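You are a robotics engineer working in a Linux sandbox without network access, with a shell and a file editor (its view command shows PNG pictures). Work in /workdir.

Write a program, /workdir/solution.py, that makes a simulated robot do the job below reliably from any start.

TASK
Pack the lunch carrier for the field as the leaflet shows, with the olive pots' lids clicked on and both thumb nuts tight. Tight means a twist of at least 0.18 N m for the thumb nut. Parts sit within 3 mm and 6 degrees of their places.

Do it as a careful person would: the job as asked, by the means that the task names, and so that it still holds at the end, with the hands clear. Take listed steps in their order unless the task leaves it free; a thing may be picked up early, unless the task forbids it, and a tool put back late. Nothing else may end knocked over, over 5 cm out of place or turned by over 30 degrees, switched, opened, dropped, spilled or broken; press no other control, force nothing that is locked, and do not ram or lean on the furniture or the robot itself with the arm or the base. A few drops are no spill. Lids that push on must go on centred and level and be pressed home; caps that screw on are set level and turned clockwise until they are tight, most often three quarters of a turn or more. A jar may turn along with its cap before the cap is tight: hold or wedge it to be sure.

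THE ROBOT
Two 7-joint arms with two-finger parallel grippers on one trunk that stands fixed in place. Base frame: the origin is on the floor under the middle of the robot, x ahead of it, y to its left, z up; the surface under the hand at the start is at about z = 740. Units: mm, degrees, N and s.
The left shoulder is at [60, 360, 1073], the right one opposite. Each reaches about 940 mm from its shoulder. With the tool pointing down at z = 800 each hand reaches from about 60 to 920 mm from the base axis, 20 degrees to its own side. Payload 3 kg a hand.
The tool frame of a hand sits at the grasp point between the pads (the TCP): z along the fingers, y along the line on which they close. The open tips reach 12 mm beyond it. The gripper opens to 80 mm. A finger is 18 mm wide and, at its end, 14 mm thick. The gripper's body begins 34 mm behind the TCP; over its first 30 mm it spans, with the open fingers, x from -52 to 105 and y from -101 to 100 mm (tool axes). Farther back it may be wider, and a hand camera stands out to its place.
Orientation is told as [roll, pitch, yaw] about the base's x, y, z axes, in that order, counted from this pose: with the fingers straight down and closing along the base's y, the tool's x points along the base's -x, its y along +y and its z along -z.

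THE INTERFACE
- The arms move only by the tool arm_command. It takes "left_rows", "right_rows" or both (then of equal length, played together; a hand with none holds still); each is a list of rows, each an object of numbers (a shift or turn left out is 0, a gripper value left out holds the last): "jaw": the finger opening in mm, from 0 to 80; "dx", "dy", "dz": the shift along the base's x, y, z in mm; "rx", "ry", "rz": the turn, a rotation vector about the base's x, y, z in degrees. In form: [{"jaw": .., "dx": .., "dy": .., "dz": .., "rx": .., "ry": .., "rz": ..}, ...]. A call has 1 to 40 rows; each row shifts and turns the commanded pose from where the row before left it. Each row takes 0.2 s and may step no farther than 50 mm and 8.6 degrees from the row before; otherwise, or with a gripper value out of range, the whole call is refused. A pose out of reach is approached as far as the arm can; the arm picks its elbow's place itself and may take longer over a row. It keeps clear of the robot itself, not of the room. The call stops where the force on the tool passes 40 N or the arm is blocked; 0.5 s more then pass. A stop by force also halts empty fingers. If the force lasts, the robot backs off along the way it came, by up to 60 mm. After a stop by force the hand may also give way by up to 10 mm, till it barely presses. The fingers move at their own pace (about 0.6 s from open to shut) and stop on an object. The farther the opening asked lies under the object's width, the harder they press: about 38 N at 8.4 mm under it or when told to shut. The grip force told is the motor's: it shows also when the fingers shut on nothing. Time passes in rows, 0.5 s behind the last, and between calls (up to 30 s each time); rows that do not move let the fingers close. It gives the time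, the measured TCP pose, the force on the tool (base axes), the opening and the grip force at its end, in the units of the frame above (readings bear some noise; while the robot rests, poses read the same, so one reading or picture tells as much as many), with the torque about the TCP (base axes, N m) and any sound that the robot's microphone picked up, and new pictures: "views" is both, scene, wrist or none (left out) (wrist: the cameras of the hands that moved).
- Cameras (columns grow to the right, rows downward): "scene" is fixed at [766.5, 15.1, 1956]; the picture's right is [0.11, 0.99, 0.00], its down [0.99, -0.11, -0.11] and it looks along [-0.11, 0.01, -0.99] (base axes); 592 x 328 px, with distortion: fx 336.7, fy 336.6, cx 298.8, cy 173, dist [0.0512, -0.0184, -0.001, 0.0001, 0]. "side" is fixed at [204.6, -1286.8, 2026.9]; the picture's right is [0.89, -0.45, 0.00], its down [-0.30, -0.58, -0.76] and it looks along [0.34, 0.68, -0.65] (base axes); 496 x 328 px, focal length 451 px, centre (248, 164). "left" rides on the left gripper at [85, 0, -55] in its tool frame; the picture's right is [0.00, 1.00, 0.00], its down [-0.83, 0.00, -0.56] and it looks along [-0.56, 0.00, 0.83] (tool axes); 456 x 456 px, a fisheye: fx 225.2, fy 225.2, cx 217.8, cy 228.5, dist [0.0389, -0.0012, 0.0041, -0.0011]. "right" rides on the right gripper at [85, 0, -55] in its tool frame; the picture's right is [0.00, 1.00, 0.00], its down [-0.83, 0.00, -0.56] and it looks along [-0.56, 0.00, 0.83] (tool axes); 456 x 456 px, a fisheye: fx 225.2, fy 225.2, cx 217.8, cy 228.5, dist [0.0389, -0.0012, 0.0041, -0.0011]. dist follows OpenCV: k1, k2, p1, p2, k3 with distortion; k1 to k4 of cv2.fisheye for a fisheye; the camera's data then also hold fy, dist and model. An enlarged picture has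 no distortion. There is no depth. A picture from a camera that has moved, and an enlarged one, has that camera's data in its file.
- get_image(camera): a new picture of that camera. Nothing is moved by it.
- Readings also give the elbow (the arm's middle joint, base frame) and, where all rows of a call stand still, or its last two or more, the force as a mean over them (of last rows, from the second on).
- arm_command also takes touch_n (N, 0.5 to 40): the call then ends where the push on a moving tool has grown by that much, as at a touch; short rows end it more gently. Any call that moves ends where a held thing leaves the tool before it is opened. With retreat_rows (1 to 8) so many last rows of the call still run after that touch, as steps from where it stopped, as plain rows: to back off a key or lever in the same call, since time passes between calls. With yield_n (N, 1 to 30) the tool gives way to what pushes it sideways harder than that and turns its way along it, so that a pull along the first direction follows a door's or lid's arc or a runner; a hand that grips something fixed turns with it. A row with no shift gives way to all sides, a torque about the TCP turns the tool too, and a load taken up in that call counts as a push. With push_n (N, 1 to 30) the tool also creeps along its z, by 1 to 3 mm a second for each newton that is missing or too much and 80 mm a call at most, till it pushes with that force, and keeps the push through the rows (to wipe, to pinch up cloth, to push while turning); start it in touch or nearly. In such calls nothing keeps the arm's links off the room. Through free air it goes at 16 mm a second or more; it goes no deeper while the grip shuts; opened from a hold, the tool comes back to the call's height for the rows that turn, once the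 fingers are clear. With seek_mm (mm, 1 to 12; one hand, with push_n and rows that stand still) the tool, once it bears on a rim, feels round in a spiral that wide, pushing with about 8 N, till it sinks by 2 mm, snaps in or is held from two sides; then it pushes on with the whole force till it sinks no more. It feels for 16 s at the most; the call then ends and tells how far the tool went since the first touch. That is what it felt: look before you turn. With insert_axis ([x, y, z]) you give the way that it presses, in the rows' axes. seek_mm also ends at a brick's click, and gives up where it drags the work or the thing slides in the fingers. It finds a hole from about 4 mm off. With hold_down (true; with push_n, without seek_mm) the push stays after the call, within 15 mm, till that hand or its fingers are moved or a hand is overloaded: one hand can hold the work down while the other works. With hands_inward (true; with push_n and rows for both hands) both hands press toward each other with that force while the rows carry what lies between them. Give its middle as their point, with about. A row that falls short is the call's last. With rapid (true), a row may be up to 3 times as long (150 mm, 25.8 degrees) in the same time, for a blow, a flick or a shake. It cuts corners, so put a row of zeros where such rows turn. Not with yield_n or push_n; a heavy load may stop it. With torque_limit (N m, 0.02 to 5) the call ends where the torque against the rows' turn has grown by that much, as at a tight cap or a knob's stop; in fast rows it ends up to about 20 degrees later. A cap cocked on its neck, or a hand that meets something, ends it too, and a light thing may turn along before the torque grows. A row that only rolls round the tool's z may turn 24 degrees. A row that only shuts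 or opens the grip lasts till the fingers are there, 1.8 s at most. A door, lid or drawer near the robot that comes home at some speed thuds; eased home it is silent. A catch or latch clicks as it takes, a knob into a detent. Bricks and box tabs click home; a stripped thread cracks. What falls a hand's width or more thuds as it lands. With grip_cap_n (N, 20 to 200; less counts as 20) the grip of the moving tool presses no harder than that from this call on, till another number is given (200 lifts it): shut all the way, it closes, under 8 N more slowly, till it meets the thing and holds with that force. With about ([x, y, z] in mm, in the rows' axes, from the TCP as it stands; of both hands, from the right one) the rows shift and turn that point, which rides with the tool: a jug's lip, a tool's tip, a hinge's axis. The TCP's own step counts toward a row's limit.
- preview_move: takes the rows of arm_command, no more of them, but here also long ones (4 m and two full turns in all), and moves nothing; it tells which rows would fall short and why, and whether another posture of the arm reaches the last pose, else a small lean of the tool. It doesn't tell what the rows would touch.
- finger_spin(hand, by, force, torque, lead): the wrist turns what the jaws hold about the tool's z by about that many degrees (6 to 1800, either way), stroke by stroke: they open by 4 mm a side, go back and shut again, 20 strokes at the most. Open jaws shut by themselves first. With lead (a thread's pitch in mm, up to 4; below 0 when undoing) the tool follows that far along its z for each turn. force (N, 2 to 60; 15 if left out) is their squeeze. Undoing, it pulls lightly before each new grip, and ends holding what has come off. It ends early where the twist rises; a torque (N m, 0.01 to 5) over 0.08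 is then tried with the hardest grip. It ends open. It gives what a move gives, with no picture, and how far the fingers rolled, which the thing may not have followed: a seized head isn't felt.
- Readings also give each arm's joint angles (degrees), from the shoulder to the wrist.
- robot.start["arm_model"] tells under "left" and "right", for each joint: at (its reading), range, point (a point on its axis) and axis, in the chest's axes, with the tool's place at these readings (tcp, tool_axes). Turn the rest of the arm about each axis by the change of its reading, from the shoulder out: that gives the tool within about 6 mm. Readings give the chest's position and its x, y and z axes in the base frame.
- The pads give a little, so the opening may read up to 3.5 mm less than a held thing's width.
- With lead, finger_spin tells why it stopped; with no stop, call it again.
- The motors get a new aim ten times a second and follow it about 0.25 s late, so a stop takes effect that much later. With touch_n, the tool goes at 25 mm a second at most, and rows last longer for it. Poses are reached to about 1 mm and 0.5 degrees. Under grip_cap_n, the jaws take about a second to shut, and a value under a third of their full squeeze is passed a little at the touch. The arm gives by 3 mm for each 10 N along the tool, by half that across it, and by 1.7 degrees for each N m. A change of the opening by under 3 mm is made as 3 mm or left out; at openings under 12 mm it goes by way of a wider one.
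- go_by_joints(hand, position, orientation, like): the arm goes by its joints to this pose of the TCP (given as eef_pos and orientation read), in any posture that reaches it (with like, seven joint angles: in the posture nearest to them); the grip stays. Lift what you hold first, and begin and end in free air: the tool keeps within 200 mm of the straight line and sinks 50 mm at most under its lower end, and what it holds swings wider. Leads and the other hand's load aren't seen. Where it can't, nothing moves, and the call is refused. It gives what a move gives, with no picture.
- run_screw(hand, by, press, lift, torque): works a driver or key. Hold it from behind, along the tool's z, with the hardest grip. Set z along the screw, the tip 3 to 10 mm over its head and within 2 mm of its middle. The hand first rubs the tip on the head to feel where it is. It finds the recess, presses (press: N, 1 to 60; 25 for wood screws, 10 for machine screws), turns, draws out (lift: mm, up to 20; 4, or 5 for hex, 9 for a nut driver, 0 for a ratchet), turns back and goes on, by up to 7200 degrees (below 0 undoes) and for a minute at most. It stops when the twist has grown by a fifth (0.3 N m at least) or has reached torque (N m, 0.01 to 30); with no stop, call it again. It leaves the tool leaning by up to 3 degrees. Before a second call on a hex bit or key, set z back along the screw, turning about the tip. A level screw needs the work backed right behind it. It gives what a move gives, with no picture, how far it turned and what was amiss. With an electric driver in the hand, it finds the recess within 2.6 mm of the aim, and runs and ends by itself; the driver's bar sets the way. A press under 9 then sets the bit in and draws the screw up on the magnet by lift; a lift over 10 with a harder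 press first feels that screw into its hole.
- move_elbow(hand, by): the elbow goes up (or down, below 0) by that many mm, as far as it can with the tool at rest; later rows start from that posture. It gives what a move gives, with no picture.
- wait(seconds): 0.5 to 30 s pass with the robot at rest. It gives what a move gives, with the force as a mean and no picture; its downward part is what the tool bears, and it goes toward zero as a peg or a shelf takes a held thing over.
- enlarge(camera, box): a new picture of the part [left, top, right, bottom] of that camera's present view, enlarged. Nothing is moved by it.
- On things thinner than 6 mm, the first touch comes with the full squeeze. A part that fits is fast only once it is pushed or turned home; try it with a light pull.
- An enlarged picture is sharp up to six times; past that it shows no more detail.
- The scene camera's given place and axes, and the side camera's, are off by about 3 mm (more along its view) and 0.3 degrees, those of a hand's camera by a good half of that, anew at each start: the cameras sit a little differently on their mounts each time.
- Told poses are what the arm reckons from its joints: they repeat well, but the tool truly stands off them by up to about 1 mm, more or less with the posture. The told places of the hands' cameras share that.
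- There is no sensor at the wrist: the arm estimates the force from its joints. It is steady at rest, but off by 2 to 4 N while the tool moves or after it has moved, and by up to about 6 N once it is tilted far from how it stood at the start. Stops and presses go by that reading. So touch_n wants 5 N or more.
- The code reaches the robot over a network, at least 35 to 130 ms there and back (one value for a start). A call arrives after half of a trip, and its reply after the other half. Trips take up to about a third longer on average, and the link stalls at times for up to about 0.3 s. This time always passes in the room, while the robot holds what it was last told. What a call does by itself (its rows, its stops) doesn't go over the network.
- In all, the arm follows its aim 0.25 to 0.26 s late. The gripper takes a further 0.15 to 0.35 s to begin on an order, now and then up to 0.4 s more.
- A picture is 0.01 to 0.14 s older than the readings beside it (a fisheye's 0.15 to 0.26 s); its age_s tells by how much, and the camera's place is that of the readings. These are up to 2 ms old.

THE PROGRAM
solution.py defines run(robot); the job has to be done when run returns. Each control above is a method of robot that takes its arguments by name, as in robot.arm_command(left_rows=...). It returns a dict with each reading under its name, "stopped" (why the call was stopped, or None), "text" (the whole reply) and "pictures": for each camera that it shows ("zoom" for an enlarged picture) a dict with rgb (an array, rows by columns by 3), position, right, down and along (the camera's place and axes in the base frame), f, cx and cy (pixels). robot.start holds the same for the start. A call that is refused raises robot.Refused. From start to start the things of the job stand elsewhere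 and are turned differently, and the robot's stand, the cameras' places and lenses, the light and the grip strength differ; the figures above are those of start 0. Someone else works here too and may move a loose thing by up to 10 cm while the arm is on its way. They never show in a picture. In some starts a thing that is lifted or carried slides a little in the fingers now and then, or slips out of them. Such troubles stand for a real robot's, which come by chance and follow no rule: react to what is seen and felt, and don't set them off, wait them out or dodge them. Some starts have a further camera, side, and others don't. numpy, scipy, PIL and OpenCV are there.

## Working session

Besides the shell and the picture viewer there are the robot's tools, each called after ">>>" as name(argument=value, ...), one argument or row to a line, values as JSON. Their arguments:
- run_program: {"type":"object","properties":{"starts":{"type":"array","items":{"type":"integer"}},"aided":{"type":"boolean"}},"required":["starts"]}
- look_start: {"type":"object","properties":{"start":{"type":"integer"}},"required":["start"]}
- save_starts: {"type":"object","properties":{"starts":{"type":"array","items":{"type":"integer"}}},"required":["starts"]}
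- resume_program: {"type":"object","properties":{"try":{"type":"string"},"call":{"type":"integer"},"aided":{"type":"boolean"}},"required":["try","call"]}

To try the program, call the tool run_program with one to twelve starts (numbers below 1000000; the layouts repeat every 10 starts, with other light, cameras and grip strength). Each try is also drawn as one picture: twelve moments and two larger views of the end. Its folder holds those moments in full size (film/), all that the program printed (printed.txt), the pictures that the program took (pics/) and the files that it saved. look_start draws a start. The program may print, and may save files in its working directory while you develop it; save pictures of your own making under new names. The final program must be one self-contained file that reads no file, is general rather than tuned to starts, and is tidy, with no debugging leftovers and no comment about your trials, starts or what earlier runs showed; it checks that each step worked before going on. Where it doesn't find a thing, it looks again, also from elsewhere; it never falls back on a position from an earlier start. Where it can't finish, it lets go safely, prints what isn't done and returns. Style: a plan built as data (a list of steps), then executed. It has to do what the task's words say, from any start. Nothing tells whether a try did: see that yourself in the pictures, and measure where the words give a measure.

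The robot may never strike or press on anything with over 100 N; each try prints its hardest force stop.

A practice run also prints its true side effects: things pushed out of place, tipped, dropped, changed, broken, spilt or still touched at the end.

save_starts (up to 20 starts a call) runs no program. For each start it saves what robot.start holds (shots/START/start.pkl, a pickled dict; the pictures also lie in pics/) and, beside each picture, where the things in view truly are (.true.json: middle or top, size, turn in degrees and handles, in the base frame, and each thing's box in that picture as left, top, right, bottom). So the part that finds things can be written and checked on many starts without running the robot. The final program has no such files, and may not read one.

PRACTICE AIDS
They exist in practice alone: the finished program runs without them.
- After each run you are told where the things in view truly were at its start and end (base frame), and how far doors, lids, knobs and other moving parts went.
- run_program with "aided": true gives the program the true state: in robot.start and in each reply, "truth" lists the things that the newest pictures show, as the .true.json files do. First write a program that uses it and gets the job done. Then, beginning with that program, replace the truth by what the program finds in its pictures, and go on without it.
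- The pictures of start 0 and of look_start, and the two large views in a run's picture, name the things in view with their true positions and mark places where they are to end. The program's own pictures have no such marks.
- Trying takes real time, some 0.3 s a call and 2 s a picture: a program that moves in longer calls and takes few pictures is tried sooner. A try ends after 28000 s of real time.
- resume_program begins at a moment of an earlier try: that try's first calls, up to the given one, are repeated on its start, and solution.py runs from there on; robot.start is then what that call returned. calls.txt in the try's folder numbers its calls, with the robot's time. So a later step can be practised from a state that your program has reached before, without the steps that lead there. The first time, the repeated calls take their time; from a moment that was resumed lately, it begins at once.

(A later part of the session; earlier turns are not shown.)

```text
6 58 [([697.0, 157.0], -73.0, 98)] ['fall 0.62 [ 431.3 -141.5] 101 fit 0.14', 'fall 0.70 [ 495.7 -500.8] -90 fit 0.42', 'fall 0.89 [ 513.8 -445.8] 119 fit 0.16', 'fall 0.81 [ 593.9 -236.9] 64 fit 0.20', 'fall 0.62 [639.2 -47.1] 165 fit 0.21', 'fall 0.76 [ 697.1 -262.7] -57 fit 0.18', 'fall 0.72 [ 692.9 -223.3] -163 fit 0.19', 'fall 0.73 [ 718.8 -234.1] 124 fit 0.24', 'fall 0.87 [ 719.9 -290.9] -8 fit 0.15', 'fall 0.74 [ 743.1 -264. ] 106 fit 0.19', 'fall 0.75 [795.5 -55.7] -41 fit 0.24', 'fall 1.11 [ 796.6 -194.4] -120 fit 0.22', 'fall 1.14 [ 800.2 -259. ] -58 fit 0.29', 'fall 0.74 [796.  -56.3] -41 fit 0.23', 'fall 0.66 [ 822.2 -381.2] -178 fit 0.22', 'fall 1.06 [ 840.6 -148.4] -163 fit 0.19', 'fall 0.87 [ 865.4 -305.5] -16 fit 0.16']
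```

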